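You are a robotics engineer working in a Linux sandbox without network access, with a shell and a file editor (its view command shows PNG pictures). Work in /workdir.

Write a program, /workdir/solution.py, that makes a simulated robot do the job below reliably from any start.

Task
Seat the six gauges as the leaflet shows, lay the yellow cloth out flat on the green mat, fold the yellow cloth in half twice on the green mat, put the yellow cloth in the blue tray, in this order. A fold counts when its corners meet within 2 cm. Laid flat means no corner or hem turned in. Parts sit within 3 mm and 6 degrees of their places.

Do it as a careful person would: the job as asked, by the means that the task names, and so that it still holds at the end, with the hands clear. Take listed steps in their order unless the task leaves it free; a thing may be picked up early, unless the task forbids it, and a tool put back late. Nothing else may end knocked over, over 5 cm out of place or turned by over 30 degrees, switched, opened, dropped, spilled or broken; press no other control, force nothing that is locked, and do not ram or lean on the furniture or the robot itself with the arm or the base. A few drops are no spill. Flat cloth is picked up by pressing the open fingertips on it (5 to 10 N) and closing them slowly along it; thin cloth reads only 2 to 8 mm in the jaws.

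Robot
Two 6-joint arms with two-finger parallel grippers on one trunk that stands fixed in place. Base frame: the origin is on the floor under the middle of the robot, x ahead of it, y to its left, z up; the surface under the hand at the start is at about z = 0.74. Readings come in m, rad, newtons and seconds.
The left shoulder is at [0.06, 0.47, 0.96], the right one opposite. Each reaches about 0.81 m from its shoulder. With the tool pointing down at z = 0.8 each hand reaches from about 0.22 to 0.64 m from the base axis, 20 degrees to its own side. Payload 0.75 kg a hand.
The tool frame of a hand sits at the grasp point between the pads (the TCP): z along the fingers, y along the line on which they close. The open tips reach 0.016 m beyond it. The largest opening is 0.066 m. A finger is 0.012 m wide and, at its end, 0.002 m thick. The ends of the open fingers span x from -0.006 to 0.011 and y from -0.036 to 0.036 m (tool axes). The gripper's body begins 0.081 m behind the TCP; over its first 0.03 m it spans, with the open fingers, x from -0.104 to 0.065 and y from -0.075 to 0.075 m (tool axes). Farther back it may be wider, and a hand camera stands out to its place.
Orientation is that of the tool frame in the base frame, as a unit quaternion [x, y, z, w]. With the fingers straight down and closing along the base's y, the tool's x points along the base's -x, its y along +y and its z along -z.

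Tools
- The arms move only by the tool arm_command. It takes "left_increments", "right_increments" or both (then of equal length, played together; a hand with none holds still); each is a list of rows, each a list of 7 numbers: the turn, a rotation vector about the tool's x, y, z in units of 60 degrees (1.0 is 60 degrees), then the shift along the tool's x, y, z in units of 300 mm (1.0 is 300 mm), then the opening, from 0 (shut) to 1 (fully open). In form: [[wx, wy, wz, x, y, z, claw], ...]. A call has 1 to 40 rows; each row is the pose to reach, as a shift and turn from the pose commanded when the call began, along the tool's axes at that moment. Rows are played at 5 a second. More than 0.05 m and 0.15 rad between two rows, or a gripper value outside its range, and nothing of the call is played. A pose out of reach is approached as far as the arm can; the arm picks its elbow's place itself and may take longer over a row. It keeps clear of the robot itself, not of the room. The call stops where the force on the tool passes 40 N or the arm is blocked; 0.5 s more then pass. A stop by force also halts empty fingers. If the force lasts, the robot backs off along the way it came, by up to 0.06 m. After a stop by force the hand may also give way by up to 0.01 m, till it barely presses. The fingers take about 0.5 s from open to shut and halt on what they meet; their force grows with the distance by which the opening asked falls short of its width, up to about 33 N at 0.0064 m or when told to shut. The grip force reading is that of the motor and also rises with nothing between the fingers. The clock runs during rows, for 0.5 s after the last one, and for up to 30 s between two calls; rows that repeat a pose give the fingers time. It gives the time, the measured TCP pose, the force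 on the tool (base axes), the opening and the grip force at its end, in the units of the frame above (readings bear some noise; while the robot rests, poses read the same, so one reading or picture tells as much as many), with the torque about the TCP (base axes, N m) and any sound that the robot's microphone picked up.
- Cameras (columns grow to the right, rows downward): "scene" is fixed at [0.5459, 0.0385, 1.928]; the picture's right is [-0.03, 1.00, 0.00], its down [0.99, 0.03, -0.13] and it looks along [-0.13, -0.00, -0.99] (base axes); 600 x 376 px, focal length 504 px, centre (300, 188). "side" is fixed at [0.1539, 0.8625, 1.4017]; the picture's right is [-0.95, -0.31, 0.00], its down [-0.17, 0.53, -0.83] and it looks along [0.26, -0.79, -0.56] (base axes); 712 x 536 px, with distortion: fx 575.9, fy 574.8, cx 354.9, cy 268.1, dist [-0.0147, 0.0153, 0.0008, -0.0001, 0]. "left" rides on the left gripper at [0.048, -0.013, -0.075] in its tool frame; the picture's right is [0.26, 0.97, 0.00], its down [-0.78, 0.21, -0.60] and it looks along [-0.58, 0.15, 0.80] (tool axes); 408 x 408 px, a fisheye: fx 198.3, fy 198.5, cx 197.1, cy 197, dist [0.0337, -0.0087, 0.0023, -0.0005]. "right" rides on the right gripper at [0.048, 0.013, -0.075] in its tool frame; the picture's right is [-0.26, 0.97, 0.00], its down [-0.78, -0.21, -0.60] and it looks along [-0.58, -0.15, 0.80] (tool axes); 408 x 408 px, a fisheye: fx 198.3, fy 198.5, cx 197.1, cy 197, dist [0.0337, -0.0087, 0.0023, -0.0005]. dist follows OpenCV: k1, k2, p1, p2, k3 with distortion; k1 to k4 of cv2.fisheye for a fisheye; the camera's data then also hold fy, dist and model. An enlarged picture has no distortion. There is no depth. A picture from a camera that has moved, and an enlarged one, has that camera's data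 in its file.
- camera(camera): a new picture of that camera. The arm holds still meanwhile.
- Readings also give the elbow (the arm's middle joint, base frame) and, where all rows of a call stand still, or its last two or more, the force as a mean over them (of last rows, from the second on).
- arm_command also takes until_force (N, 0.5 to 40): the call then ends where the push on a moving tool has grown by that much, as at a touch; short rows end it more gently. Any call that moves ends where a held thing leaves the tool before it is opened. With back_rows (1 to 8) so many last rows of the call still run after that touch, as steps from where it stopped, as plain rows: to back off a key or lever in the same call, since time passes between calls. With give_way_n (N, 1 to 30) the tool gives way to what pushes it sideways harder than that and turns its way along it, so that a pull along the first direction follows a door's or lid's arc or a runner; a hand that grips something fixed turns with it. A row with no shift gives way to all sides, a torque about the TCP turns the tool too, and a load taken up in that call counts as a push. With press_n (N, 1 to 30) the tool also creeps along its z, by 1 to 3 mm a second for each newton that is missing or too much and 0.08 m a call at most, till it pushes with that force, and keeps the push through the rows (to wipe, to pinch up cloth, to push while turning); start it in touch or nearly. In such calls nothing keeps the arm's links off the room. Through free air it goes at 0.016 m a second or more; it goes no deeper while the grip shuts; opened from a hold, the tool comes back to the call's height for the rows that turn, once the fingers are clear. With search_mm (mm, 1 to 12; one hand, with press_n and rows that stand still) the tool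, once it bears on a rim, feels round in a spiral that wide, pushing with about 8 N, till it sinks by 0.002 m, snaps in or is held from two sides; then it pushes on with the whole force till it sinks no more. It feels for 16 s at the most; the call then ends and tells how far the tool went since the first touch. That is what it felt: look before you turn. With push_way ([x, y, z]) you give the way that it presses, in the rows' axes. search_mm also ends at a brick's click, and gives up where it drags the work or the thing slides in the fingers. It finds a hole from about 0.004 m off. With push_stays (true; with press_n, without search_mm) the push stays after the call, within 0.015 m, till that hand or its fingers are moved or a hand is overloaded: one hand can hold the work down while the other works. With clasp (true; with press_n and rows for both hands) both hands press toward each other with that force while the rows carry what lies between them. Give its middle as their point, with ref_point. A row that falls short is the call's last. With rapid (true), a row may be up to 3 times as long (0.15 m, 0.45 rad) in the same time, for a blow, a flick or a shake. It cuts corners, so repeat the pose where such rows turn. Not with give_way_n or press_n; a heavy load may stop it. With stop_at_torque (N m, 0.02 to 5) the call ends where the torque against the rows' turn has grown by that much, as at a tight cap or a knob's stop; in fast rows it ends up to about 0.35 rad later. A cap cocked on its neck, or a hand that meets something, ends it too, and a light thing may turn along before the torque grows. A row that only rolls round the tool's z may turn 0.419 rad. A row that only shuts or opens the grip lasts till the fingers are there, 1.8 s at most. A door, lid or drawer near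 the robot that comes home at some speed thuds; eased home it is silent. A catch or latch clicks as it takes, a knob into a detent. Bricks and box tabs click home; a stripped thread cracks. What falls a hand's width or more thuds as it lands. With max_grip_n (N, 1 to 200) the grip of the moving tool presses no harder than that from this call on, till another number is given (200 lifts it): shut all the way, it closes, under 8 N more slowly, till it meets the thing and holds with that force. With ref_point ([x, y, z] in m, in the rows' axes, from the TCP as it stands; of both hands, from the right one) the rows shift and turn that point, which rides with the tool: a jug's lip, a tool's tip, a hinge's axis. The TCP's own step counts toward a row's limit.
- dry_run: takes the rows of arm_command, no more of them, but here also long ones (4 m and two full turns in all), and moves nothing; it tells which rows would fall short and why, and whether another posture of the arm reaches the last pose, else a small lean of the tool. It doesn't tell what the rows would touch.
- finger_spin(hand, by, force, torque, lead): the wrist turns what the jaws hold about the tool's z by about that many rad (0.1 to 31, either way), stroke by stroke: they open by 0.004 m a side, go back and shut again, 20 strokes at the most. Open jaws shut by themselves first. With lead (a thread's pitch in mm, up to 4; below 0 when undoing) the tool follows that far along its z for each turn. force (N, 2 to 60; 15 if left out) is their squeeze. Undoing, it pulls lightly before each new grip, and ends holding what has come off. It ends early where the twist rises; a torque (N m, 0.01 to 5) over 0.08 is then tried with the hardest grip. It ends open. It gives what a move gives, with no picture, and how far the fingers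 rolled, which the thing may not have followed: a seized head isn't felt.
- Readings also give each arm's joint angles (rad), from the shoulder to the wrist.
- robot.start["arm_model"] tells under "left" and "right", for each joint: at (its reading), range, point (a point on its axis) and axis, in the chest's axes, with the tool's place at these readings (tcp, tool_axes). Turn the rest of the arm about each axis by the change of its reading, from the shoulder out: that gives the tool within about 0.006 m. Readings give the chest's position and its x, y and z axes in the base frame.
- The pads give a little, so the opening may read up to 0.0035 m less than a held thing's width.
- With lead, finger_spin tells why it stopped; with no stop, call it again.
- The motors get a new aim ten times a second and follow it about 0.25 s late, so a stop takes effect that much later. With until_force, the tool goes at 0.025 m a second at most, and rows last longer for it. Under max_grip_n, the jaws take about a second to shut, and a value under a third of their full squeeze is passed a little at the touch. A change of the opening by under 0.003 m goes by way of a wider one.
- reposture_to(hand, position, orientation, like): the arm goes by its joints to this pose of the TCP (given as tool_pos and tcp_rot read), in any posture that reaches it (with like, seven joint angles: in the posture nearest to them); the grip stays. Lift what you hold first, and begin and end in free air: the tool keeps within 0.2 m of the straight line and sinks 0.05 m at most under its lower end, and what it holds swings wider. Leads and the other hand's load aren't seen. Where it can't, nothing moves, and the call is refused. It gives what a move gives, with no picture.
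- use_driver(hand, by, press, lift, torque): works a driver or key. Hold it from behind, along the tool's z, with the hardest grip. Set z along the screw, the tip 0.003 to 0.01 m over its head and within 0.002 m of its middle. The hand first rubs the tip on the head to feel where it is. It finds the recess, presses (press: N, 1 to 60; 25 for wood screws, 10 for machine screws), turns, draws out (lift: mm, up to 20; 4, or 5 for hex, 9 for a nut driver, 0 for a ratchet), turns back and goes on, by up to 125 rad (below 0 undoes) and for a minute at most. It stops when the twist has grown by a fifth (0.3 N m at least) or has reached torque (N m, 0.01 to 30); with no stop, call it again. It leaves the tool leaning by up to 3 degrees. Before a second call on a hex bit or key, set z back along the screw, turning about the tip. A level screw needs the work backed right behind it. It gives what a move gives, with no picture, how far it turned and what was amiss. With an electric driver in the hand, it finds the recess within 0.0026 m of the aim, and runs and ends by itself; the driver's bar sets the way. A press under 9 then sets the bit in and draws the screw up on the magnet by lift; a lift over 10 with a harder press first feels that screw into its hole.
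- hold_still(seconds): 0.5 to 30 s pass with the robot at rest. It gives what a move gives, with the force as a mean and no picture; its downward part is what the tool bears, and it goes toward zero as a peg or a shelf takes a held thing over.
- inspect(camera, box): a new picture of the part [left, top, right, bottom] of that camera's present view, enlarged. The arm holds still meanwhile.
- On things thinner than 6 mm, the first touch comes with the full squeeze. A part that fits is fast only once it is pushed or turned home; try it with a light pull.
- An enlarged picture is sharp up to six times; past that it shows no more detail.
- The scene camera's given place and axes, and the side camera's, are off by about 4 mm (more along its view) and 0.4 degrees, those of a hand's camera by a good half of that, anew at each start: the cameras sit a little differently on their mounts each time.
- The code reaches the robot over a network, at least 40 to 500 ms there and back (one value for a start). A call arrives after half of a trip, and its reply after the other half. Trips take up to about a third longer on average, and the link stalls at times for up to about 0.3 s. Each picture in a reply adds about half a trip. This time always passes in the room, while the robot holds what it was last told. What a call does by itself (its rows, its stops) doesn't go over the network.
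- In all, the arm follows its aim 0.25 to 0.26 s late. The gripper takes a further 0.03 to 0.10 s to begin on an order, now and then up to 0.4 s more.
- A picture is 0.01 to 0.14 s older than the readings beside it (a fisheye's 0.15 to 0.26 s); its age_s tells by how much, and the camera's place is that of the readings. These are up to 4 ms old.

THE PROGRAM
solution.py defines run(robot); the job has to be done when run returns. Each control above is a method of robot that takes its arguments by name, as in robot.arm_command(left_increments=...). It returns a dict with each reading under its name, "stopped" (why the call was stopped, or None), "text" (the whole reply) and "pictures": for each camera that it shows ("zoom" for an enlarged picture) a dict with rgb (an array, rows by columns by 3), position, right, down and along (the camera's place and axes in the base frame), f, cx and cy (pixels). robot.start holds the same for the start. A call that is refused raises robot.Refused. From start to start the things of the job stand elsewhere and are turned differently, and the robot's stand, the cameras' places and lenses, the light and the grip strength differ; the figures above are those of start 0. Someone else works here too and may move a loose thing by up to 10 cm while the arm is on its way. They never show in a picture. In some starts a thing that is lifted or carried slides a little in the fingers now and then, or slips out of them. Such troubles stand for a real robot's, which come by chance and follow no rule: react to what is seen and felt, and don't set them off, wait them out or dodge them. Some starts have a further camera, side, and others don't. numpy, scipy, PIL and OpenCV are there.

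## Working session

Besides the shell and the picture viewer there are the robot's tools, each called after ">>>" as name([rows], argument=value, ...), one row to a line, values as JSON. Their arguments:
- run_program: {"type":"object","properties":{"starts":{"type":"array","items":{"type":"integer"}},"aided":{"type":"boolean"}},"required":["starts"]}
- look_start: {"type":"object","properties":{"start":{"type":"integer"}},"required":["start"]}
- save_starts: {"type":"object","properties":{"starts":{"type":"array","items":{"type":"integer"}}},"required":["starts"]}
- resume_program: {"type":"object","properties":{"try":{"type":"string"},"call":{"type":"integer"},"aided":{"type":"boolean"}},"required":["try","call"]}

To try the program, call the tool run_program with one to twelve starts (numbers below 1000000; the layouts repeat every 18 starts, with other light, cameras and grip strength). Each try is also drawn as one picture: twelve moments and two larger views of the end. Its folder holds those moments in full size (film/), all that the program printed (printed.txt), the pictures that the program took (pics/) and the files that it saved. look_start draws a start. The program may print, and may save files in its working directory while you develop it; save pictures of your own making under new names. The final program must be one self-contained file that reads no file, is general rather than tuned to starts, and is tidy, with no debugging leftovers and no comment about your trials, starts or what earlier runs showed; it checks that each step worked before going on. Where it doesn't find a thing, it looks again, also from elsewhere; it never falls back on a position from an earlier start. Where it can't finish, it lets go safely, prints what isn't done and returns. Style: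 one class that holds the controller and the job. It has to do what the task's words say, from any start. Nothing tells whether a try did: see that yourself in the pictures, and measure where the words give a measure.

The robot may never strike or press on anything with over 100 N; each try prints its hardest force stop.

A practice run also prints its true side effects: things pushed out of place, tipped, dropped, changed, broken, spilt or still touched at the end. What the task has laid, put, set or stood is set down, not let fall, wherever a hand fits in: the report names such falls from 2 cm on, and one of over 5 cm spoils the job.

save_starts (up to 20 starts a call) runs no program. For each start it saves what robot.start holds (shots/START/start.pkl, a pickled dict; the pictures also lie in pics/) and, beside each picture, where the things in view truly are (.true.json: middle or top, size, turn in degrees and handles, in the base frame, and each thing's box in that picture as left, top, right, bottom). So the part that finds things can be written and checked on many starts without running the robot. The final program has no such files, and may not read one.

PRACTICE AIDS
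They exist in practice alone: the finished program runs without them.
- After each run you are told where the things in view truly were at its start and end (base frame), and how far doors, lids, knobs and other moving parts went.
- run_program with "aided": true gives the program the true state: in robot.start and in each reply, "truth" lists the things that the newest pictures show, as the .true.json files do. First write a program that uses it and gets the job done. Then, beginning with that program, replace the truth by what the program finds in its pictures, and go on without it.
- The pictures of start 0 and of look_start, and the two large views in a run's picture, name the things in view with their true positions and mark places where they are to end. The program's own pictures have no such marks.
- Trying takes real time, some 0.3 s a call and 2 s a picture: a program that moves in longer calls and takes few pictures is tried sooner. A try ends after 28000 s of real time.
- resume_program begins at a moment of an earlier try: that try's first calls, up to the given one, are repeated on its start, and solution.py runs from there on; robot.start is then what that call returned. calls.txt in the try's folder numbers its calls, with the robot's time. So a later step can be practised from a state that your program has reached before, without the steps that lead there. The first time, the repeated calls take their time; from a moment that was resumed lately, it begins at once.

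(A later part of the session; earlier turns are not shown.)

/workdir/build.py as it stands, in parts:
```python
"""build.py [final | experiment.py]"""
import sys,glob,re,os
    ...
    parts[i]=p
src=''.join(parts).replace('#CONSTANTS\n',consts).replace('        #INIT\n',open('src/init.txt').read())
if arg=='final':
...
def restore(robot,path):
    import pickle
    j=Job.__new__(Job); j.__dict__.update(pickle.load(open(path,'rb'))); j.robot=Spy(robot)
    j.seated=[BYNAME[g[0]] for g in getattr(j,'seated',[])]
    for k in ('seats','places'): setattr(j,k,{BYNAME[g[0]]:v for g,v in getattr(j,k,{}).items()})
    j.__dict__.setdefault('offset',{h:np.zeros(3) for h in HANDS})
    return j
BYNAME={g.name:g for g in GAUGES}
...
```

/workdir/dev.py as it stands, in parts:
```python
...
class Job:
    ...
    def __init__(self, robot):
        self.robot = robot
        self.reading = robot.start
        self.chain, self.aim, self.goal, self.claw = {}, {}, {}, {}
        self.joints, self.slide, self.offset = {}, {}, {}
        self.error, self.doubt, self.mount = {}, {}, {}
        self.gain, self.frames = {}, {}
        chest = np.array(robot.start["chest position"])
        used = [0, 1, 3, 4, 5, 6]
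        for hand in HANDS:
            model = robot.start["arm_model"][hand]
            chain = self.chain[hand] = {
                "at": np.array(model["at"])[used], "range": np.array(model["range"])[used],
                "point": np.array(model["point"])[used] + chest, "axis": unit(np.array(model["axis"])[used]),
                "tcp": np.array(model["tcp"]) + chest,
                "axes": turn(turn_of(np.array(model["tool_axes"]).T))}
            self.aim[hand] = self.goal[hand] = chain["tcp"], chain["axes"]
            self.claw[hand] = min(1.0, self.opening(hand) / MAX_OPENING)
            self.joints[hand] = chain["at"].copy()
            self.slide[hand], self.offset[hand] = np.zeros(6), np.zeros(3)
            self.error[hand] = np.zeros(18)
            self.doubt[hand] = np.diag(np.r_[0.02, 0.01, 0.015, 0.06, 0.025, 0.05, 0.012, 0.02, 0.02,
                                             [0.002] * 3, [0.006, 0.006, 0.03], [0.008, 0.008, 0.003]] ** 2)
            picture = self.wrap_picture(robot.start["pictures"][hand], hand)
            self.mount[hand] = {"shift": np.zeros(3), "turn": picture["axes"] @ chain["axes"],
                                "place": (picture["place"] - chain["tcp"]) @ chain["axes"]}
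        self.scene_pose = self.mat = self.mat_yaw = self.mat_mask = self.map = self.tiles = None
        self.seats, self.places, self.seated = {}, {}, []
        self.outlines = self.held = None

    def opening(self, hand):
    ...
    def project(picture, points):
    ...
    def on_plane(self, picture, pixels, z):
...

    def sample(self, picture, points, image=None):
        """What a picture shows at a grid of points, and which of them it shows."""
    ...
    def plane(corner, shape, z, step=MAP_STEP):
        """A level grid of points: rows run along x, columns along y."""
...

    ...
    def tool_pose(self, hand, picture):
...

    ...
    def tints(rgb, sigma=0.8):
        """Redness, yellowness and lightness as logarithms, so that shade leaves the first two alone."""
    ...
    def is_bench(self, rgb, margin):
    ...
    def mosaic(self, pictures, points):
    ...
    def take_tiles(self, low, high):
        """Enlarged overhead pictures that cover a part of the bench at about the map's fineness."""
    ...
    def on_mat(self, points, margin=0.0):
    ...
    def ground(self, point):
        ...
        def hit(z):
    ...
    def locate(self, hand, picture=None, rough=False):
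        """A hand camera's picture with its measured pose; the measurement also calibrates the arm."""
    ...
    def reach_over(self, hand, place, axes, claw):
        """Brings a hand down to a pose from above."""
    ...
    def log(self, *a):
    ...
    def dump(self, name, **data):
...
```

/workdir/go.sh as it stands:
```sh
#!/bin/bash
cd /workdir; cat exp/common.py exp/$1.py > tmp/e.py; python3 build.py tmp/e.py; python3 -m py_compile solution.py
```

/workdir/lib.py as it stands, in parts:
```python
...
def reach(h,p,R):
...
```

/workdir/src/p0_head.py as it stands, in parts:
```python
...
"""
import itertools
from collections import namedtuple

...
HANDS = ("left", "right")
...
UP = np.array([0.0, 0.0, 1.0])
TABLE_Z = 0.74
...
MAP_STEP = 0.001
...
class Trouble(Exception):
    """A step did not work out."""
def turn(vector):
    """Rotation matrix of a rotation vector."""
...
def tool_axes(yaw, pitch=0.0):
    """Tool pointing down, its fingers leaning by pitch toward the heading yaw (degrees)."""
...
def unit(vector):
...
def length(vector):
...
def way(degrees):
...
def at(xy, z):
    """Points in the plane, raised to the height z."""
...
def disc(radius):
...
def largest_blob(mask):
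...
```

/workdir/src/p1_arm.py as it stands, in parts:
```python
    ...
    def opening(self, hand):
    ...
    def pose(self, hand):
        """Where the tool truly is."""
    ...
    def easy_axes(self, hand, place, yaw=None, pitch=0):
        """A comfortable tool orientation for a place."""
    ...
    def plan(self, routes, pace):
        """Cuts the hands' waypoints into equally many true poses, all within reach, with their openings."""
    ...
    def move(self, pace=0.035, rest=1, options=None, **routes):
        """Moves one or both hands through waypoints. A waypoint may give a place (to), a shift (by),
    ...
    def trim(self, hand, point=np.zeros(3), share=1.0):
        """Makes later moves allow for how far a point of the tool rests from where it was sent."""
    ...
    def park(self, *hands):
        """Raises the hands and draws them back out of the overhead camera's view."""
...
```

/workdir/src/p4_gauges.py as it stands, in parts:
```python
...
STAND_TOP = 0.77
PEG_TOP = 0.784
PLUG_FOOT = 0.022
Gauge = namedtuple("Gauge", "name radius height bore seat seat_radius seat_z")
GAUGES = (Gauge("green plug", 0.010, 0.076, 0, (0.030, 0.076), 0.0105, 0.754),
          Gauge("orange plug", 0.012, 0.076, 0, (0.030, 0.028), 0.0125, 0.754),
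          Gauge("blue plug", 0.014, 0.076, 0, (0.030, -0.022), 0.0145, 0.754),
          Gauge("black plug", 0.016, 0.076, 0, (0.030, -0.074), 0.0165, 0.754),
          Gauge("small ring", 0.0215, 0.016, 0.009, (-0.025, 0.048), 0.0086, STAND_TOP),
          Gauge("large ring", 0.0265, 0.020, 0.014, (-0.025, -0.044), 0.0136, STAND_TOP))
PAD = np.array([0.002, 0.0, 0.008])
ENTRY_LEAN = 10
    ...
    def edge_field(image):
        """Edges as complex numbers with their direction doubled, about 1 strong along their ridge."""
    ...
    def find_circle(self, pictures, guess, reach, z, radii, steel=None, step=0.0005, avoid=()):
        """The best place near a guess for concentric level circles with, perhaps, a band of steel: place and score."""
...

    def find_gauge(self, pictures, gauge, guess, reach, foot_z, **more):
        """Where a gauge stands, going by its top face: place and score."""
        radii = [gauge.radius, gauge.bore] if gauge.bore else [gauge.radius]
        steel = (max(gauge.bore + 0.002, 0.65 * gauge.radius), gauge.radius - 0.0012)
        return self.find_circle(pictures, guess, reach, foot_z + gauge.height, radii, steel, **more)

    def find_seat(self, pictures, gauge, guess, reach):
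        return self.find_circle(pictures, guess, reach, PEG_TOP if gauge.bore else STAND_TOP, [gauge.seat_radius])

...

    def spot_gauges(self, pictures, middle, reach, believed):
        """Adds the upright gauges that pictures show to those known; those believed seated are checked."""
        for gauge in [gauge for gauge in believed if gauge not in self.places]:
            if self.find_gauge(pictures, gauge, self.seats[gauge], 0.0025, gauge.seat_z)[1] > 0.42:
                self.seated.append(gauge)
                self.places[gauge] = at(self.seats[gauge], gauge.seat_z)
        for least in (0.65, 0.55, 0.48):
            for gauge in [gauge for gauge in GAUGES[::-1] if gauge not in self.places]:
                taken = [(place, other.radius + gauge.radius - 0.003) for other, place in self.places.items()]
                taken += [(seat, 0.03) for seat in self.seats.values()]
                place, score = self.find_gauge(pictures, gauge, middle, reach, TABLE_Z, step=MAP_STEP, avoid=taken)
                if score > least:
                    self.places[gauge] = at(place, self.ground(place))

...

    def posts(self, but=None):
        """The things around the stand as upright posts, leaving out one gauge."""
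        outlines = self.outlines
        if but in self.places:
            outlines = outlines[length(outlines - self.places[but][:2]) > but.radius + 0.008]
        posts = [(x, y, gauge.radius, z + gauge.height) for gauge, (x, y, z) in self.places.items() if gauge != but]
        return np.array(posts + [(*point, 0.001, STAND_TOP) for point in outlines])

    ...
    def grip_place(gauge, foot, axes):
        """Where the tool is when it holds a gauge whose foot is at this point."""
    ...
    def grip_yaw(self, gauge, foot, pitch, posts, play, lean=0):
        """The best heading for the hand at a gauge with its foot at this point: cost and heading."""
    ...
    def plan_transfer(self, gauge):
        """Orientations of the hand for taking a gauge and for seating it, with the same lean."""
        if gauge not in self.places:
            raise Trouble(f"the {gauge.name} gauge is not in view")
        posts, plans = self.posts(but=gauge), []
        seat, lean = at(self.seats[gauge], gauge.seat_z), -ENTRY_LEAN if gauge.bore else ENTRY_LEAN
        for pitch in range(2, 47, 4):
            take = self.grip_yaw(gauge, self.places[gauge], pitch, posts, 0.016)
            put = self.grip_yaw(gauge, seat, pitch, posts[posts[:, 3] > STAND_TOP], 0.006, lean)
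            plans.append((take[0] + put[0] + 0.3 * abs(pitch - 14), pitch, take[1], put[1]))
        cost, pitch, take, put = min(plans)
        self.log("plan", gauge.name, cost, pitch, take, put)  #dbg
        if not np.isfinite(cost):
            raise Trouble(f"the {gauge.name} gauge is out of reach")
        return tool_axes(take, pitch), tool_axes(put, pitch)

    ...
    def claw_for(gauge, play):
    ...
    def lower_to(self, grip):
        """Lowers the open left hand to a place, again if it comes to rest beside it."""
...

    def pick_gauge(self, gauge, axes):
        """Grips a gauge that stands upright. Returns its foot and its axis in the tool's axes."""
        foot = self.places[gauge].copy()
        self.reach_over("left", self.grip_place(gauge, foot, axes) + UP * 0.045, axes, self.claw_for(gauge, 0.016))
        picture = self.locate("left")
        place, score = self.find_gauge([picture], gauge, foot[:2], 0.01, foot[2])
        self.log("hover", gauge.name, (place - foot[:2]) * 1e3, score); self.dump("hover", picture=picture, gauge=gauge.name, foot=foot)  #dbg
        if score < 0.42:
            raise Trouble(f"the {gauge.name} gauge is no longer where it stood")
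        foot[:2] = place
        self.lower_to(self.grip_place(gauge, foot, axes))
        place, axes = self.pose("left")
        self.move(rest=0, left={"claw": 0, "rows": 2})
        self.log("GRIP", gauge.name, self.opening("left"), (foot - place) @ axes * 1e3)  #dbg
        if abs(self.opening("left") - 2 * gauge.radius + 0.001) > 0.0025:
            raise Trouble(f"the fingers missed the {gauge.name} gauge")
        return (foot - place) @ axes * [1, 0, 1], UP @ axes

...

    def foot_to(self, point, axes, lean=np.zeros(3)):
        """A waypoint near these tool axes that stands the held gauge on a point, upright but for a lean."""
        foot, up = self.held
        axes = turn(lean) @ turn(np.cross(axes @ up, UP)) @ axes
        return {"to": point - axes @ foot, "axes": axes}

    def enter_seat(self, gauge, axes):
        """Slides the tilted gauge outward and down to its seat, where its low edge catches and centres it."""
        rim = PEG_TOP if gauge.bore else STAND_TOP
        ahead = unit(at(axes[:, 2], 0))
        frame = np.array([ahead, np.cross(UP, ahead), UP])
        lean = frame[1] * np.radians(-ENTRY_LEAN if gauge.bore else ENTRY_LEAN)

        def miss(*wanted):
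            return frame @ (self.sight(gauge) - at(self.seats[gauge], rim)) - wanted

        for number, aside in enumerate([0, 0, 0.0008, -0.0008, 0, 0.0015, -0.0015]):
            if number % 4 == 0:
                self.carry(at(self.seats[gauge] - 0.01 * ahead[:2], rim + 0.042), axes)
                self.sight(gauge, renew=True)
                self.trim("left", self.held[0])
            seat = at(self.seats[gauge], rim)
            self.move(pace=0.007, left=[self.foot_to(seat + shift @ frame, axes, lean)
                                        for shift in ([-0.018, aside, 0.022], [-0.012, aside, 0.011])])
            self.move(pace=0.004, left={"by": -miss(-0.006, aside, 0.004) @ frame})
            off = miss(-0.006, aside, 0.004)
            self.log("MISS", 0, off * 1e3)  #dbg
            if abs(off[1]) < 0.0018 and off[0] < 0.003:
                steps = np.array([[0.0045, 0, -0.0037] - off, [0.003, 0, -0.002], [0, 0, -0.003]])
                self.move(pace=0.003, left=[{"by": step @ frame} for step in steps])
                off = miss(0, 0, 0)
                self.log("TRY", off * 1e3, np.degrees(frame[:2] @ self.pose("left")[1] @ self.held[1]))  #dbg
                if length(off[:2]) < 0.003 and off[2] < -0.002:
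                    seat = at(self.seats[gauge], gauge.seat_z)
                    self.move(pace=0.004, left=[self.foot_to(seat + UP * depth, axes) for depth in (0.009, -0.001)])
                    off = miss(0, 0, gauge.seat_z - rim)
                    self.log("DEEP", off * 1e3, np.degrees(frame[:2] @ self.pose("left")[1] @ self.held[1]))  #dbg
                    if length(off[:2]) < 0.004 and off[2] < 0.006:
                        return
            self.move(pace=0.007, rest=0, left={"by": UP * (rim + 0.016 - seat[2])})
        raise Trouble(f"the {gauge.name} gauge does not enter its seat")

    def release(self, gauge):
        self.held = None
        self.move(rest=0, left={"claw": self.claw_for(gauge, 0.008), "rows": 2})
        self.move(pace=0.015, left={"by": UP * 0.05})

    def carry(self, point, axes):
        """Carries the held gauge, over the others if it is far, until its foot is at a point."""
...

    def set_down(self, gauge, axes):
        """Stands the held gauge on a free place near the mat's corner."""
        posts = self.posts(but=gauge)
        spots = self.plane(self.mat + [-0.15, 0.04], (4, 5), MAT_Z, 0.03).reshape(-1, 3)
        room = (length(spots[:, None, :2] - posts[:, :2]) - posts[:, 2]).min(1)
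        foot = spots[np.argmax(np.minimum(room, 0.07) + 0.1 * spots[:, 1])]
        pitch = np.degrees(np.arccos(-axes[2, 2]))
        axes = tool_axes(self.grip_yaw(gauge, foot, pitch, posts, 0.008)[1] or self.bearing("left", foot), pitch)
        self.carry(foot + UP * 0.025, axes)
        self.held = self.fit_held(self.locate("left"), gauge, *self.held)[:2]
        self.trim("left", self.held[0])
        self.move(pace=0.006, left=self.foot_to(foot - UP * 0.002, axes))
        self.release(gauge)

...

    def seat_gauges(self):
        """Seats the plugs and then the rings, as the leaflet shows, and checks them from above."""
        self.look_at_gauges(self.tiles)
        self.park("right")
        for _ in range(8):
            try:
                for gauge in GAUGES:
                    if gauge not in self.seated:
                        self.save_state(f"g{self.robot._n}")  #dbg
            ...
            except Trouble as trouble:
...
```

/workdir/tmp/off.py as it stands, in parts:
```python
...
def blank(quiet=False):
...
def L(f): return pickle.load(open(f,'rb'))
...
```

View /workdir/tmp/sheet.png

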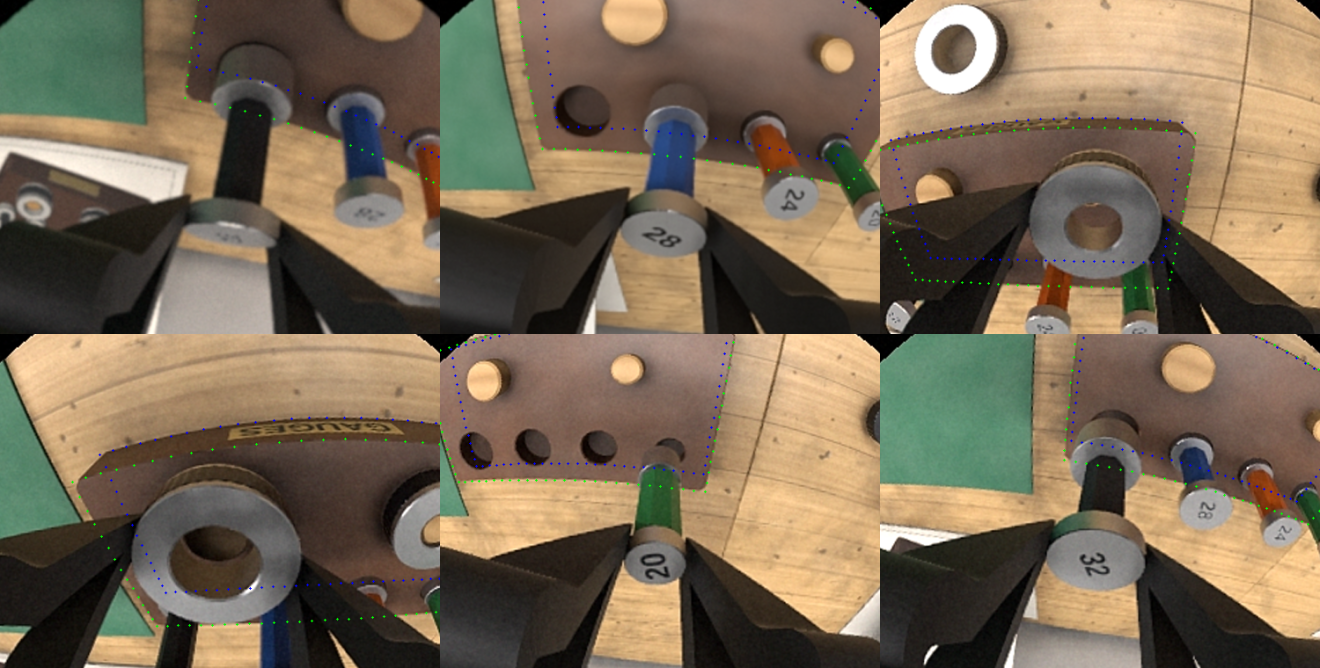

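```bash
cd /workdir && python3 - <<'EOF'
p=open('src/p4_gauges.py').read()
p=p.replace("PLUG_FOOT = 0.022\n","STAND_SIZE = np.array([0.112, 0.208])\nPLUG_FOOT = 0.022\n")
a=p.index('    def find_seat(self'); b=p.index('    def spot_gauges')
new='''    def seat(self, gauge):
        """Where the foot of a seated gauge is."""
        middle, yaw = self.stand
        return at(middle + gauge.seat @ np.array([way(yaw), way(yaw + 90)]), gauge.seat_z)

    def fit_seats(self, pictures, reach):
        """Fits the stand to its holes and pegs, or to the gauges that sit there. Returns how well each fits."""
        layout, found = np.array([complex(*gauge.seat) for gauge in GAUGES]), []
        for gauge in GAUGES:
            empty = self.find_circle(pictures, self.seat(gauge), reach, gauge.rim_z, [gauge.seat_radius])
            found.append(max(empty, self.find_gauge(pictures, gauge, self.seat(gauge), reach), key=lambda hit: hit[1]))
        marks, scores = np.array([complex(*place[:2]) for place, _ in found]), np.array([score for _, score in found])
        weights = scores ** 4 + 1e-9
        for _ in range(6):
            middles = np.average(layout, weights=weights), np.average(marks, weights=weights)
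            spin = np.exp(1j * np.angle((weights * np.conj(layout - middles[0]) * (marks - middles[1])).sum()))
            middle = middles[1] - spin * middles[0]
            weights = scores ** 4 / (1 + (np.abs(middle + spin * layout - marks) / 0.001) ** 2) + 1e-9
        self.stand = np.array([middle.real, middle.imag]), np.degrees(np.angle(spin))
        return weights ** 0.25

    def find_stand(self, pictures):
        """Finds the brown stand from above."""
        points = self.plane(self.mat + [-0.22, 0.04], (215, 300), STAND_TOP, 0.002)
        red, yellow, light = self.tints(self.mosaic(pictures, points))
        brown = ((red > 0.06) & (red > yellow) & (light < 5.05) & (light > 3.6)).astype(np.uint8)
        brown = largest_blob(cv2.morphologyEx(brown, cv2.MORPH_OPEN, disc(2)))
        if brown.sum() * 0.002 ** 2 < 0.006:
            raise Trouble("the gauge stand is not in view")
        middle, size, angle = cv2.minAreaRect(points[brown][:, :2].astype(np.float32))
        fits = []
        for yaw in angle + 90 * (size[0] > size[1]) + np.array([0, 180]):
            self.stand = np.array(middle), yaw
            fits.append(([self.fit_seats(pictures, reach) for reach in (0.012, 0.003)][-1], self.stand))
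        quality, self.stand = max(fits, key=lambda fit: fit[0].sum())
        self.log("stand", quality, *self.stand)  #dbg
        if (quality > 0.4).sum() < 3:
            raise Trouble("the holes and pegs of the gauge stand are not in view")

    def fit_edges(self, picture, edges, moves, spans, doubts):
        """Lays a model's edges, given as pairs of close points, on those of a picture. Each move tells how
        the points shift with one parameter. Returns the parameters and how well each point then fits."""
        field = self.edge_field(cv2.resize(picture["rgb"], None, fx=2, fy=2, interpolation=cv2.INTER_CUBIC))
        along = np.diff(self.project(picture, edges), axis=1)[:, 0] @ [1j, 1]
        crossing = -np.conj(along / np.abs(along)) ** 2
        moves = np.array([np.broadcast_to(move, edges[:, 0].shape) for move in moves])

        def fits(changes):
            pixels = 2 * self.project(picture, edges[:, 0] + np.tensordot(changes, moves, 1)) + 0.5
            return (ndimage.map_coordinates(field, [pixels[..., 1], pixels[..., 0]], order=1) * crossing).real

        change, pairs = np.zeros(len(moves)), list(itertools.combinations(range(len(moves)), 2))
        for scale, count in ((1, 41), (0.2, 13), (0.1, 9), (0.04, 9)):
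            for pair in map(list, [(0, 1), (2, 3)] if scale == 1 else pairs):
                changes = np.tile(change, (count ** 2, 1))
                changes[:, pair] += scale * np.array(spans)[pair] * list(itertools.product(np.linspace(-1, 1, count), repeat=2))
                change = changes[np.argmax(fits(changes).mean(1) - 0.01 * np.log1p((changes / doubts) ** 2).sum(1))]
        return change, fits(change[None])[0]

    @staticmethod
    def arc(middle, radius, front, side, angles):
        """Edges along a circle."""
        return [[middle + radius * way(angle + nudge) @ [front, side] for nudge in (0, 1)] for angle in angles]

    def fit_stand(self, picture):
        """Fits the stand to a hand camera's picture. Returns how much higher than known it seems from there."""
        middle, yaw = self.stand
        edges = []
        for side in range(4):
            out, along = at(way(yaw + 90 * side), 0), at(way(yaw + 90 * side + 90), 0)
            centre, half = at(middle, 0) + out * STAND_SIZE[side % 2] / 2, STAND_SIZE[1 - side % 2] / 2 - 0.01
            for z in [STAND_TOP] + [TABLE_Z] * int((picture["place"] - centre) @ out > 0.01):
                edges += [centre + z * UP + np.outer([slide, slide + 0.001], along) for slide in np.arange(-half, half, 0.004)]
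        for gauge in GAUGES:
            edges += self.arc(at(self.seat(gauge), gauge.rim_z), gauge.seat_radius, *np.eye(3)[:2], range(0, 360, 20))
        edges = np.array(edges)
        edges = edges[length(self.project(picture, edges[:, 0]) - picture["centre"]) < 205]
        below = at(picture["place"], STAND_TOP)
        change, fits = self.fit_edges(picture, edges, [*np.eye(3)[:2], np.cross(UP, edges[:, 0] - below), UP],
                                      [0.007, 0.007, 0.05, 0.004], [0.004, 0.004, 0.02, 0.002])
        self.log("fit stand", change * [1e3, 1e3, 57.3, 1e3], (fits > 0.6).sum(), len(fits))  #dbg
        if (fits > 0.6).sum() < max(30, 0.2 * len(fits)):
            raise Trouble("the gauge stand is no longer where it stood")
        self.stand = middle + change[:2] + change[2] * np.cross(UP, at(middle, 0) - below)[:2], yaw + np.degrees(change[2])
        return change[3]

    def fit_held(self, picture, gauge):
        """Fits the held gauge's rims to a picture, to renew its foot and its axis in the tool's axes."""
        place, axes = self.tool_pose("left", picture)
        up = axes @ self.held[1]
        top = place + axes @ self.held[0] + gauge.height * up
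        side = unit(np.cross(up, picture["place"] - top))
        front = np.cross(side, up)
        rims = [(0, gauge.radius, 180), (gauge.height, gauge.radius, 66)]
        rims += [(0, gauge.bore, 180)] if gauge.bore else [(0.008, gauge.radius, 60), (gauge.height - PLUG_FOOT, gauge.radius, 110)]
        edges = np.concatenate([self.arc(top - depth * up, radius, front, side, range(-half, half, 6))
                                for depth, radius, half in rims])
        moves = [axes[:, 0], axes[:, 2], np.cross(side, edges[:, 0] - top), np.cross(front, edges[:, 0] - top), axes[:, 1]]
        change, fits = self.fit_edges(picture, edges, moves, [0.012, 0.012, 0.3, 0.15, 0.002], [0.002, 0.002, 0.05, 0.03, 0.001])
        self.log("held", gauge.name, change * [1e3, 1e3, 57.3, 57.3, 1e3], fits.mean())  #dbg
        if fits.mean() < 0.27:
            raise Trouble(f"the {gauge.name} gauge has shifted in the fingers")
        up = turn(change[2:4] @ [side, front]) @ up
        self.held = (top - gauge.height * up - place) @ axes + change[[0, 4, 1]], up @ axes

'''
p=p[:a]+new+p[b:]
p=p.replace('Gauge = namedtuple("Gauge", "name radius height bore seat seat_radius seat_z")','Gauge = namedtuple("Gauge", "name radius height bore seat seat_radius seat_z rim_z")')
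p=p.replace(", 0.754),",", 0.754, STAND_TOP),").replace("0.0086, STAND_TOP)","0.0086, STAND_TOP, PEG_TOP)").replace("0.0136, STAND_TOP)","0.0136, STAND_TOP, PEG_TOP)")
old=p[p.index('    def find_gauge'):p.index('    def seat(self')]
p=p.replace(old,'''    def find_gauge(self, pictures, gauge, foot, reach, **more):
        """Where near a guess an upright gauge has its foot, going by its top face: place and score."""
        radii = [gauge.radius, gauge.bore] if gauge.bore else [gauge.radius]
        steel = (max(gauge.bore + 0.002, 0.65 * gauge.radius), gauge.radius - 0.0012)
        place, score = self.find_circle(pictures, foot, reach, foot[2] + gauge.height, radii, steel, **more)
        return at(place, foot[2]), score

''')
a=p.index('    def spot_gauges'); b=p.index('    def posts')
p=p[:a]+'''    def on_stand(self, point, margin=0.0):
        middle, yaw = self.stand
        return (np.abs(np.array([way(yaw), way(yaw + 90)]) @ (point[:2] - middle)) < STAND_SIZE / 2 - margin).all()

    def spot_gauges(self, pictures, middle, reach):
        """Adds the upright gauges that pictures show to those known."""
        for least in (0.65, 0.55, 0.48):
            for gauge in [gauge for gauge in GAUGES[::-1] if gauge not in self.places]:
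                taken = [(place, other.radius + gauge.radius - 0.003) for other, place in self.places.items()]
                place, score = self.find_gauge(pictures, gauge, at(middle, TABLE_Z), reach, step=MAP_STEP, avoid=taken)
                if score > least:
                    self.places[gauge] = self.along_sight(pictures[0], gauge, place)

    def along_sight(self, picture, gauge, foot, z=None):
        """The foot of a gauge whose top looks as if it stood at this one, if it is at another height."""
        pixel = self.project(picture, foot + UP * gauge.height)
        if z is None:
            z = STAND_TOP if self.on_stand(self.along_sight(picture, gauge, foot, STAND_TOP)) else self.ground(foot)
        return at(self.on_plane(picture, pixel, z + gauge.height), z)

    def look_at_gauges(self, pictures=None):
        """Finds the stand, the gauges that stand upright, and the outlines of everything else."""
        low, high = self.mat + [-0.22, 0.0], self.mat + [0.21, 0.64]
        if pictures is None:
            self.park(*HANDS)
            pictures = [self.take("scene")] + self.take_tiles(low, high)
        self.dump("gauges", pictures=pictures, mat=self.mat, truth=self.robot._last.get("truth"))  #dbg
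        self.find_stand(pictures)
        self.overhead = pictures[0]
        self.seated = [gauge for gauge in self.seated if self.find_gauge(pictures, gauge, self.seat(gauge), 0.0025)[1] > 0.42]
        self.places = {gauge: self.seat(gauge) for gauge in self.seated}
        self.spot_gauges(pictures, (low + high) / 2, (high - low) / 2)
        for middle in self.mat + [[-0.05, 0.46], [0.06, 0.34], [-0.07, 0.24]]:
            if len(self.places) < len(GAUGES):
                place = at(middle - [0.03, 0], 0.92)
                self.reach_over("left", place, self.easy_axes("left", place, pitch=15), 1.0)
                picture = self.locate("left")
                for gauge in GAUGES:
                    if gauge not in self.places and self.sits(picture, gauge):
                        self.seated.append(gauge)
                        self.places[gauge] = self.seat(gauge)
                self.spot_gauges([picture], middle, 0.14)
        points = self.plane(low, ((high - low) / 0.002).astype(int), TABLE_Z + 0.01, 0.002)
        things = cv2.morphologyEx(1 - self.is_bench(self.mosaic(pictures, points), 0), cv2.MORPH_OPEN, disc(2))
        seen = cv2.erode(self.sample(pictures[0], points)[1].astype(np.uint8), disc(4)) > 0
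        self.outlines = points[(things > cv2.erode(things, disc(1))) & seen][::2, :2]
        self.log("gauges", {g.name: np.round(p, 4).tolist() for g, p in self.places.items()}, len(self.outlines))  #dbg

    def sits(self, picture, gauge):
        """Whether a hand camera's picture shows a gauge fully down in its seat."""
        place, score = self.find_gauge([picture], gauge, self.seat(gauge), 0.005)
        self.log("check", gauge.name, (place - self.seat(gauge)) * 1e3, score)  #dbg
        return score > 0.42 and length(place - self.seat(gauge)) < 0.004

'''+p[b:]
p=p.replace('''        seat, lean = at(self.seats[gauge], gauge.seat_z), -ENTRY_LEAN if gauge.bore else ENTRY_LEAN''','''        seat, lean = self.seat(gauge), -ENTRY_LEAN if gauge.bore else ENTRY_LEAN''')
a=p.index('    def pick_gauge'); b=p.index('    def foot_to')
p=p[:a]+'''    def hover(self, gauge, axes):
        """Looks at a gauge from just above it. Returns where its foot is, or None if it is in its seat."""
        foot = self.places[gauge]
        raised = self.on_stand(foot, -0.01)
        self.reach_over("left", self.grip_place(gauge, foot, axes) + UP * (0.06 if raised else 0.045), axes, self.claw_for(gauge, 0.016))
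        picture = self.locate("left")
        if raised:
            self.fit_stand(picture)
            if self.sits(picture, gauge):
                return None
            guesses = [self.along_sight(self.overhead, gauge, foot, z) for z in np.arange(TABLE_Z, PEG_TOP + 0.006, 0.002)]
            hits = [self.find_gauge([picture], gauge, guess, 0.003) for guess in guesses]
            foot = max(zip(hits, guesses), key=lambda hit: hit[0][1] - 40 * length(hit[0][0] - hit[1]))[0][0]
        place, score = self.find_gauge([picture], gauge, foot, 0.01)
        self.log("hover", gauge.name, place, (place - foot) * 1e3, score); self.dump("hover", picture=picture, gauge=gauge.name, foot=foot)  #dbg
        if score < 0.42:
            raise Trouble(f"the {gauge.name} gauge is no longer where it stood")
        return place

    def pick_gauge(self, gauge, foot, axes):
        """Grips a gauge that stands upright, and notes its foot and its axis in the tool's axes."""
        self.lower_to(self.grip_place(gauge, foot, axes))
        place, axes = self.pose("left")
        self.move(rest=0, left={"claw": 0, "rows": 2})
        self.log("GRIP", gauge.name, self.opening("left"), (foot - place) @ axes * 1e3)  #dbg
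        if abs(self.opening("left") - 2 * gauge.radius + 0.001) > 0.0025:
            raise Trouble(f"the fingers missed the {gauge.name} gauge")
        self.held = (foot - place) @ axes * [1, 0, 1], UP @ axes

    def sight(self, gauge):
        """Looks at the held gauge and at the stand. Returns where the gauge's foot is from its seat's rim."""
        picture = self.locate("left")
        self.dump("sight", picture=picture, gauge=gauge.name, held=self.held, stand=self.stand)  #dbg
        self.fit_held(picture, gauge)
        rise = self.fit_stand(picture)
        place, axes = self.tool_pose("left", picture)
        self.log("SIGHT", (place + axes @ self.held[0] - at(self.seat(gauge), gauge.rim_z + rise)) * 1e3, np.degrees((axes @ self.held[1])[:2]))  #dbg
        return place + axes @ self.held[0] - at(self.seat(gauge), gauge.rim_z + rise)

'''+p[b:]
a=p.index('    def enter_seat'); b=p.index('    def release')
p=p[:a]+'''    def enter_seat(self, gauge, axes):
        """Slides the tilted gauge outward and down to its seat, where its low edge catches and centres it."""
        ahead = unit(at(axes[:, 2], 0))
        frame = np.array([ahead, np.cross(UP, ahead), UP])
        lean = frame[1] * np.radians(-ENTRY_LEAN if gauge.bore else ENTRY_LEAN)
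        self.carry(at(self.seat(gauge) - 0.02 * ahead, gauge.rim_z + 0.03), axes)
        self.sight(gauge)
        self.trim("left", self.held[0])
        for aside in (0, 0, 0.0007, -0.0007, 0, 0.0014, -0.0014):
            rim, start = at(self.seat(gauge), gauge.rim_z), np.array([-0.006, aside, 0.004])
            self.move(pace=0.007, left=[self.foot_to(rim + shift @ frame, axes, lean)
                                        for shift in ([-0.018, aside, 0.022], [-0.012, aside, 0.011])])
            self.move(pace=0.004, left={"by": start @ frame - self.sight(gauge)})
            off = frame @ self.sight(gauge) - start
            self.log("MISS", 0, off * 1e3)  #dbg
            if abs(off[1]) < 0.0018 and off[0] < 0.003:
                steps = np.array([[0.005, 0, -0.0037] - off, [0.003, 0, -0.002], [0.0005, 0, -0.003]])
                self.move(pace=0.003, left=[{"by": step @ frame} for step in steps])
                off = self.sight(gauge)
                self.log("TRY", frame @ off * 1e3, np.degrees(frame[:2] @ self.pose("left")[1] @ self.held[1]))  #dbg
                if length(off[:2]) < 0.003 and off[2] < -0.002:
                    self.move(pace=0.004, left=[self.foot_to(self.seat(gauge) + UP * depth, axes) for depth in (0.009, -0.001)])
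                    off = self.sight(gauge)
                    self.log("DEEP", frame @ off * 1e3, np.degrees(frame[:2] @ self.pose("left")[1] @ self.held[1]))  #dbg
                    if length(off[:2]) < 0.004 and gauge.rim_z + off[2] < gauge.seat_z + 0.006:
                        return
            self.move(pace=0.007, rest=0, left={"by": UP * (0.014 - off[2])})
        raise Trouble(f"the {gauge.name} gauge does not enter its seat")

'''+p[b:]
a=p.index('    def set_down'); b=p.index('    def seat_gauges')
p=p[:a]+'''    def set_down(self, gauge):
        """Stands the held gauge on a free place that is in easy reach."""
        posts, axes = self.posts(but=gauge), self.goal["left"][1]
        pitch = np.degrees(np.arccos(-(turn(np.cross(axes @ self.held[1], UP)) @ axes)[2, 2]))
        spots = self.plane(self.mat + [-0.15, 0.06], (8, 14), TABLE_Z, 0.03).reshape(-1, 3)
        room = (length(spots[:, None, :2] - posts[:, :2]) - posts[:, 2]).min(1)
        plans = [(*self.grip_yaw(gauge, spot, pitch, posts, 0.008), index) for index, spot in enumerate(spots)
                 if room[index] > 0.04 and self.on_mat(spot, 0.035) == self.on_mat(spot, -0.035) and not self.on_stand(spot)]
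        _, yaw, index = min(plans, key=lambda plan: plan[0] - 200 * min(room[plan[2]], 0.08) - 5 * self.on_mat(spots[plan[2]]))
        foot, axes = at(spots[index], self.ground(spots[index])), tool_axes(yaw, pitch)
        self.carry(foot + UP * 0.03, axes)
        with contextlib.suppress(Trouble):
            self.fit_held(self.locate("left"), gauge)
        self.trim("left", self.held[0])
        self.move(pace=0.006, left=self.foot_to(foot - UP * 0.002, axes))
        self.release(gauge)

    def seat_gauge(self, gauge):
        """Takes one gauge to its seat; if that fails while it is held, it is set down again."""
        take, put = self.plan_transfer(gauge)
        foot = self.hover(gauge, take)
        if foot is not None:
            self.pick_gauge(gauge, foot, take)
            try:
                self.enter_seat(gauge, put)
            except Trouble as trouble:
                self.log("TROUBLE held", trouble)  #dbg
                if self.opening("left") > gauge.radius:
                    self.set_down(gauge)
                raise
            self.release(gauge)
            picture = self.locate("left")
            self.fit_stand(picture)
            if not self.sits(picture, gauge):
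                raise Trouble(f"the {gauge.name} gauge does not sit in its place")
        self.seated.append(gauge)
        self.places[gauge] = self.seat(gauge)

'''+p[b:]
open('src/p4_gauges.py','w').write(p)
p=open('src/p0_head.py').read().replace("import itertools\n","import contextlib\nimport itertools\n"); open('src/p0_head.py','w').write(p)
open('src/init.txt','w').write('''        self.scene_pose = self.mat = self.mat_yaw = self.mat_mask = self.map = self.tiles = None
        self.stand = self.overhead = self.outlines = self.held = None
        self.places, self.seated = {}, []
''')
p=open('build.py').read().replace("for k in ('seats','places'):","for k in ('places',):"); open('build.py','w').write(p)
EOF
grep -n "self.seats" src/*.py; ./go.sh e11; cat > tmp/t1.py <<'EOF'
import sys; sys.path.insert(0,'/workdir/tmp')
from off import *
for run,name in (('027_start22','black plug'),('027_start38','blue plug'),('027_start24','small ring'),('027_start24','large ring'),('027_start24','green plug'),('027_start35','black plug')):
    j=blank(True); S=L(f'/workdir/runs/{run}/state_end.pkl'); j.mount=S['mount']; g=BYNAME[name]
    fs=[f for f in sorted(glob.glob(f'/workdir/runs/{run}/d_*_sight.pkl')) if L(f)['gauge']==name][:5]
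    for i,f in enumerate(fs):
        D=L(f); P=D['picture']
        if i==0: j.stand=((np.array(list(D['seats'].values()))-[g.seat for g in GAUGES]).mean(0),0.0)
        out=[]; j.log=lambda *a: out.append(a); j.held=D['foot'],D['up']; j.locate=lambda h:P
        t=time.time(); o=j.sight(g)
        print(run[4:],name[:3],np.round(o*1e3,1),round(out[0][-1],2),out[1][1].round(1),*out[1][2:],round(time.time()-t,2))
EOF
python3 tmp/t1.py
```

```text
start22 bla [-10.2   1.3  43.5] 0.44 [-0.2 -0.7  0.3  0.1] 55 142 0.4
start22 bla [-11.8  -0.8  10.7] 0.5 [-0.3 -0.1 -0.1  0.2] 49 151 0.38
start22 bla [-4.5 -0.   3.7] 0.55 [-0.6 -0.1  0.1  1.1] 48 147 0.36
start22 bla [-0.7  0.5 -3.4] 0.56 [-0.1  0.1 -0.4  0.8] 46 142 0.37
start22 bla [-9.8  1.9 10.1] 0.47 [ 0.4 -0.4  0.5  0.8] 48 147 0.36
start38 blu [-10.    1.5  36.9] 0.52 [-0.1 -1.   0.3 -0.1] 112 189 0.39
start38 blu [-12.2   0.9  12.1] 0.55 [ 0.1 -0.2  0.   0.1] 101 191 0.39
start38 blu [-6.5  2.5  4.7] 0.55 [-0.2  0.1  0.1  0.3] 91 180 0.38
start38 blu [-1.1  0.2 -3.1] 0.63 [-0.2  0.1  0.   0.4] 80 162 0.36
start38 blu [-10.4   0.9  11.9] 0.57 [ 0.4 -0.1 -0.   0. ] 92 183 0.37
start24 sma [-13.3   5.6  40.8] 0.5 [ 0.5  0.9 -0.1 -0.4] 88 295 0.48
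start24 sma [-9.7  1.1 12.9] 0.56 [ 0.  -0.3  0.  -0.7] 95 295 0.47
start24 sma [-6.9  0.5  4.9] 0.55 [-0.2  0.2  0.  -0.6] 95 295 0.51
start24 sma [-0.3 -0.3 -4. ] 0.56 [ 0.2 -0.  -0.1 -0.7] 95 292 0.49
start24 sma [  0.4  -0.5 -13.4] 0.55 [ 0.2  0.1  0.1 -0.8] 68 287 0.47
start24 lar [-12.9   7.8  36.1] 0.49 [ 0.5  0.  -0.2  0.3] 95 295 0.49
start24 lar [-7.6  3.  13.1] 0.51 [0.  0.6 0.  0.2] 94 284 0.47
start24 lar [-5.7  2.6  4.8] 0.5 [ 0.1 -0.1  0.  -0.1] 95 278 0.48
start24 lar [-0.1 -0.4 -4.5] 0.49 [ 0.1  0.1 -0.  -0.3] 84 266 0.46
start24 lar [  0.4  -0.1 -12.9] 0.53 [ 1.1 -1.4  0.7 -0.2] 85 272 0.46
start24 gre [-9.3 -2.9 39.8] 0.48 [-0.8  0.6 -0.2  0. ] 91 206 0.39
start24 gre [-13.9   1.   11.2] 0.47 [-0.1 -0.1  0.1 -0. ] 99 196 0.4
start24 gre [-6.3  0.9  4.5] 0.45 [ 0.2  0.2  0.1 -0.4] 74 179 0.37
start24 gre [-1.3  0.1  0.7] 0.55 [ 0.2  0.2 -0.1 -0.5] 85 159 0.37
start24 gre [-11.3   2.2  12. ] 0.45 [-0.2 -0.1 -0.1 -0.4] 87 180 0.38
start35 bla [-10.4   5.2  42.8] 0.39 [ 0.4 -1.1  0.5 -0.1] 60 145 0.38
start35 bla [-12.9   1.6   7.7] 0.49 [ 0.3 -0.5  0.3  0.2] 50 155 0.37
start35 bla [-4.9  0.5  2.9] 0.49 [-0.3  0.  -0.1  0.4] 45 148 0.35
start35 bla [-0.9 -0.1 -4.3] 0.51 [0.2 0.  0.2 0.5] 41 144 0.35
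start35 bla [ -0.3  -0.3 -14.9] 0.37 [-0.   0.1 -0.1  0.1] 59 145 0.36
```

```bash
cd /workdir && sed -i 's/max(30, 0.2 \* len(fits))/max(28, 0.15 * len(fits))/' src/p4_gauges.py && ./go.sh e11
```

```text
(no output)
```

>>> run_program(starts=[22,25,38,31,46])

```text
start 22: the program ran to its end; ended at 304 s after 194 calls; force stops 0; side effects: none; picture: runs/028_start22/film.png
truly, at the start (base frame, m): green plug gauge middle [0.548, 0.408, 0.778], turned 90.0 degrees; orange plug gauge middle [0.392, 0.222, 0.778], turned 108.0 degrees; blue plug gauge middle [0.465, 0.452, 0.778], turned -143.0 degrees; black plug gauge middle [0.409, 0.29, 0.778], turned 135.0 degrees; small ring gauge middle [0.524, 0.318, 0.748], turned 100.0 degrees; large ring gauge middle [0.52, 0.236, 0.75], turned 157.0 degrees; yellow cloth middle [0.467, -0.405, 0.766], its own corners [[0.39, -0.392, 0.777], [0.471, -0.473, 0.742], [0.438, -0.471, 0.764], [0.486, -0.292, 0.741]], 19% lying open; green mat top [0.561, -0.03, 0.743], turned 90.0 degrees; cloth tray top [0.686, -0.365, 0.744], turned -90.0 degrees; gauge stand middle [0.636, 0.305, 0.762], turned -90.0 degrees
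truly, at the end (base frame, m): green plug gauge middle [0.665, 0.38, 0.792], turned 128.0 degrees; orange plug gauge middle [0.665, 0.332, 0.792], turned -155.0 degrees; blue plug gauge middle [0.502, 0.448, 0.754], turned -79.0 degrees; black plug gauge middle [0.409, 0.29, 0.778], turned 135.0 degrees; small ring gauge middle [0.524, 0.318, 0.748], turned 100.0 degrees; large ring gauge middle [0.52, 0.236, 0.75], turned 157.0 degrees; yellow cloth middle [0.467, -0.405, 0.766], its own corners [[0.39, -0.392, 0.777], [0.471, -0.473, 0.742], [0.438, -0.471, 0.764], [0.486, -0.292, 0.741]], 19% lying open; green mat top [0.561, -0.03, 0.743], turned 90.0 degrees; cloth tray top [0.686, -0.365, 0.744], turned -90.0 degrees; gauge stand middle [0.636, 0.304, 0.762], turned -90.0 degrees; knurled spindle nut middle [0.606, 0.54, 0.749], turned -90.0 degrees; ball bearing middle [0.466, 0.622, 0.746], turned -91.0 degrees
Trying again: the left wrist would have to flip
Trying again: the blue plug gauge is not in view
Trying again: the blue plug gauge is not in view
Trying again: the blue plug gauge is not in view
Trying again: the blue plug gauge is not in view
Trying again: the blue plug gauge is not in view
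Trying again: the blue plug gauge is not in view
Trying again: the blue plug gauge is not in view

start 25: the program ran to its end; ended at 367 s after 237 calls; force stops 0; side effects: none; picture: runs/028_start25/film.png
truly, at the start (base frame, m): green plug gauge middle [0.484, 0.467, 0.778], turned 177.0 degrees; orange plug gauge middle [0.368, 0.253, 0.778], turned -34.0 degrees; blue plug gauge middle [0.544, 0.392, 0.778], turned 83.0 degrees; black plug gauge middle [0.435, 0.273, 0.778], turned -10.0 degrees; small ring gauge middle [0.456, 0.35, 0.748], turned 23.0 degrees; large ring gauge middle [0.429, 0.206, 0.75], turned -86.0 degrees; yellow cloth middle [0.392, -0.421, 0.762], its own corners [[0.32, -0.421, 0.77], [0.367, -0.497, 0.742], [0.356, -0.473, 0.777], [0.414, -0.316, 0.741]], 20% lying open; green mat top [0.511, -0.08, 0.743], turned 90.0 degrees; cloth tray top [0.636, -0.415, 0.744], turned -90.0 degrees; gauge stand middle [0.586, 0.255, 0.762], turned -90.0 degrees
truly, at the end (base frame, m): green plug gauge middle [0.619, 0.329, 0.792], turned -156.0 degrees; orange plug gauge middle [0.619, 0.281, 0.792], turned 29.0 degrees; blue plug gauge middle [0.62, 0.231, 0.792], turned 130.0 degrees; black plug gauge middle [0.62, 0.179, 0.792], turned 69.0 degrees; small ring gauge middle [0.564, 0.301, 0.778], turned 20.0 degrees; large ring gauge middle [0.565, 0.208, 0.78], turned -78.0 degrees; yellow cloth middle [0.392, -0.421, 0.762], its own corners [[0.32, -0.421, 0.77], [0.367, -0.497, 0.742], [0.356, -0.473, 0.777], [0.414, -0.316, 0.741]], 20% lying open; green mat top [0.511, -0.08, 0.743], turned 90.0 degrees; cloth tray top [0.636, -0.415, 0.744], turned -90.0 degrees
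Trying again: the black plug gauge has shifted in the fingers
Trying again: stopped in row 9 (left hand): the held thing left the tool; the commanded pose is now the measured one

start 38: the program ran to its end; ended at 270 s after 166 calls; force stops 0; side effects: none; picture: runs/028_start38/film.png
truly, at the start (base frame, m): green plug gauge middle [0.304, 0.08, 0.778], turned -22.0 degrees; orange plug gauge middle [0.355, 0.314, 0.778], turned -51.0 degrees; blue plug gauge middle [0.424, 0.256, 0.778], turned -6.0 degrees; black plug gauge middle [0.32, 0.217, 0.778], turned -40.0 degrees; small ring gauge middle [0.415, 0.347, 0.748], turned -18.0 degrees; large ring gauge middle [0.379, 0.111, 0.75], turned 79.0 degrees; yellow cloth middle [0.389, -0.525, 0.76], its own corners [[0.323, -0.467, 0.767], [0.364, -0.608, 0.742], [0.347, -0.574, 0.783], [0.394, -0.398, 0.741]], 23% lying open; green mat top [0.461, -0.13, 0.743], turned 90.0 degrees; cloth tray top [0.586, -0.465, 0.744], turned -90.0 degrees; gauge stand middle [0.536, 0.205, 0.762], turned -90.0 degrees; blue tray middle [0.586, -0.465, 0.755], turned -90.0 degrees
truly, at the end (base frame, m): green plug gauge middle [0.568, 0.28, 0.792], turned 16.0 degrees; orange plug gauge middle [0.568, 0.232, 0.792], turned 2.0 degrees; blue plug gauge middle [0.568, 0.182, 0.792], turned -63.0 degrees; black plug gauge middle [0.569, 0.13, 0.792], turned 40.0 degrees; small ring gauge middle [0.513, 0.252, 0.778], turned -33.0 degrees; large ring gauge middle [0.514, 0.16, 0.78], turned 103.0 degrees; yellow cloth middle [0.389, -0.525, 0.76], its own corners [[0.323, -0.467, 0.767], [0.364, -0.608, 0.742], [0.347, -0.574, 0.783], [0.394, -0.398, 0.741]], 23% lying open; green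 mat top [0.461, -0.13, 0.743], turned 90.0 degrees; cloth tray top [0.586, -0.465, 0.744], turned -90.0 degrees

start 31: the program ran to its end; ended at 310 s after 200 calls; force stops 0; side effects: none; picture: runs/028_start31/film.png
truly, at the start (base frame, m): green plug gauge middle [0.359, 0.174, 0.778], turned -91.0 degrees; orange plug gauge middle [0.333, 0.307, 0.778], turned -92.0 degrees; blue plug gauge middle [0.471, 0.324, 0.778], turned 86.0 degrees; black plug gauge middle [0.445, 0.153, 0.778], turned -140.0 degrees; small ring gauge middle [0.463, 0.446, 0.748], turned -178.0 degrees; large ring gauge middle [0.409, 0.326, 0.75], turned -81.0 degrees; yellow cloth middle [0.409, -0.432, 0.763], its own corners [[0.337, -0.394, 0.744], [0.349, -0.484, 0.742], [0.338, -0.452, 0.766], [0.486, -0.335, 0.748]], 19% lying open; green mat top [0.511, -0.08, 0.743], turned 90.0 degrees; cloth tray top [0.636, -0.415, 0.744], turned -90.0 degrees; gauge stand middle [0.586, 0.255, 0.762], turned -90.0 degrees
truly, at the end (base frame, m): green plug gauge middle [0.621, 0.329, 0.792], turned -21.0 degrees; orange plug gauge middle [0.621, 0.281, 0.792], turned -24.0 degrees; blue plug gauge middle [0.62, 0.231, 0.792], turned 137.0 degrees; black plug gauge middle [0.62, 0.179, 0.792], turned -58.0 degrees; small ring gauge middle [0.566, 0.301, 0.778], turned 168.0 degrees; large ring gauge middle [0.565, 0.209, 0.78], turned -92.0 degrees; yellow cloth middle [0.409, -0.432, 0.763], its own corners [[0.337, -0.394, 0.744], [0.349, -0.484, 0.742], [0.338, -0.452, 0.766], [0.486, -0.335, 0.748]], 19% lying open; green mat top [0.511, -0.08, 0.743], turned 90.0 degrees; cloth tray top [0.636, -0.415, 0.744], turned -90.0 degrees
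Trying again: the large ring gauge is no longer where it stood
Trying again: the large ring gauge has shifted in the fingers

start 46: the program ran to its end; ended at 576 s after 374 calls; force stops 0; side effects: none; picture: runs/028_start46/film.png
truly, at the start (base frame, m): green plug gauge middle [0.439, 0.33, 0.778], turned -18.0 degrees; orange plug gauge middle [0.383, 0.235, 0.778], turned 7.0 degrees; blue plug gauge middle [0.54, 0.399, 0.778], turned 71.0 degrees; black plug gauge middle [0.468, 0.26, 0.778], turned 7.0 degrees; small ring gauge middle [0.485, 0.468, 0.748], turned 75.0 degrees; large ring gauge middle [0.53, 0.251, 0.75], turned 88.0 degrees; yellow cloth middle [0.457, -0.421, 0.761], its own corners [[0.392, -0.425, 0.773], [0.47, -0.495, 0.742], [0.448, -0.486, 0.743], [0.451, -0.3, 0.741]], 21% lying open; green mat top [0.561, -0.03, 0.743], turned 90.0 degrees; cloth tray top [0.686, -0.365, 0.744], turned -90.0 degrees; blue tray middle [0.686, -0.365, 0.755], turned -90.0 degrees; gauge stand middle [0.636, 0.305, 0.762], turned -90.0 degrees
truly, at the end (base frame, m): green plug gauge middle [0.689, 0.378, 0.792], turned 38.0 degrees; orange plug gauge middle [0.685, 0.33, 0.792], turned 85.0 degrees; blue plug gauge middle [0.681, 0.28, 0.792], turned 79.0 degrees; black plug gauge middle [0.676, 0.228, 0.792], turned 69.0 degrees; small ring gauge middle [0.632, 0.354, 0.778], turned 14.0 degrees; large ring gauge middle [0.624, 0.263, 0.78], turned 92.0 degrees; yellow cloth middle [0.457, -0.421, 0.761], its own corners [[0.392, -0.425, 0.773], [0.47, -0.495, 0.742], [0.448, -0.486, 0.743], [0.451, -0.3, 0.741]], 21% lying open; green mat top [0.561, -0.03, 0.743], turned 90.0 degrees; cloth tray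 top [0.686, -0.365, 0.744], turned -90.0 degrees
Trying again: the blue plug gauge has shifted in the fingers
Trying again: the small ring gauge does not enter its seat
Trying again: the small ring gauge does not enter its seat
```

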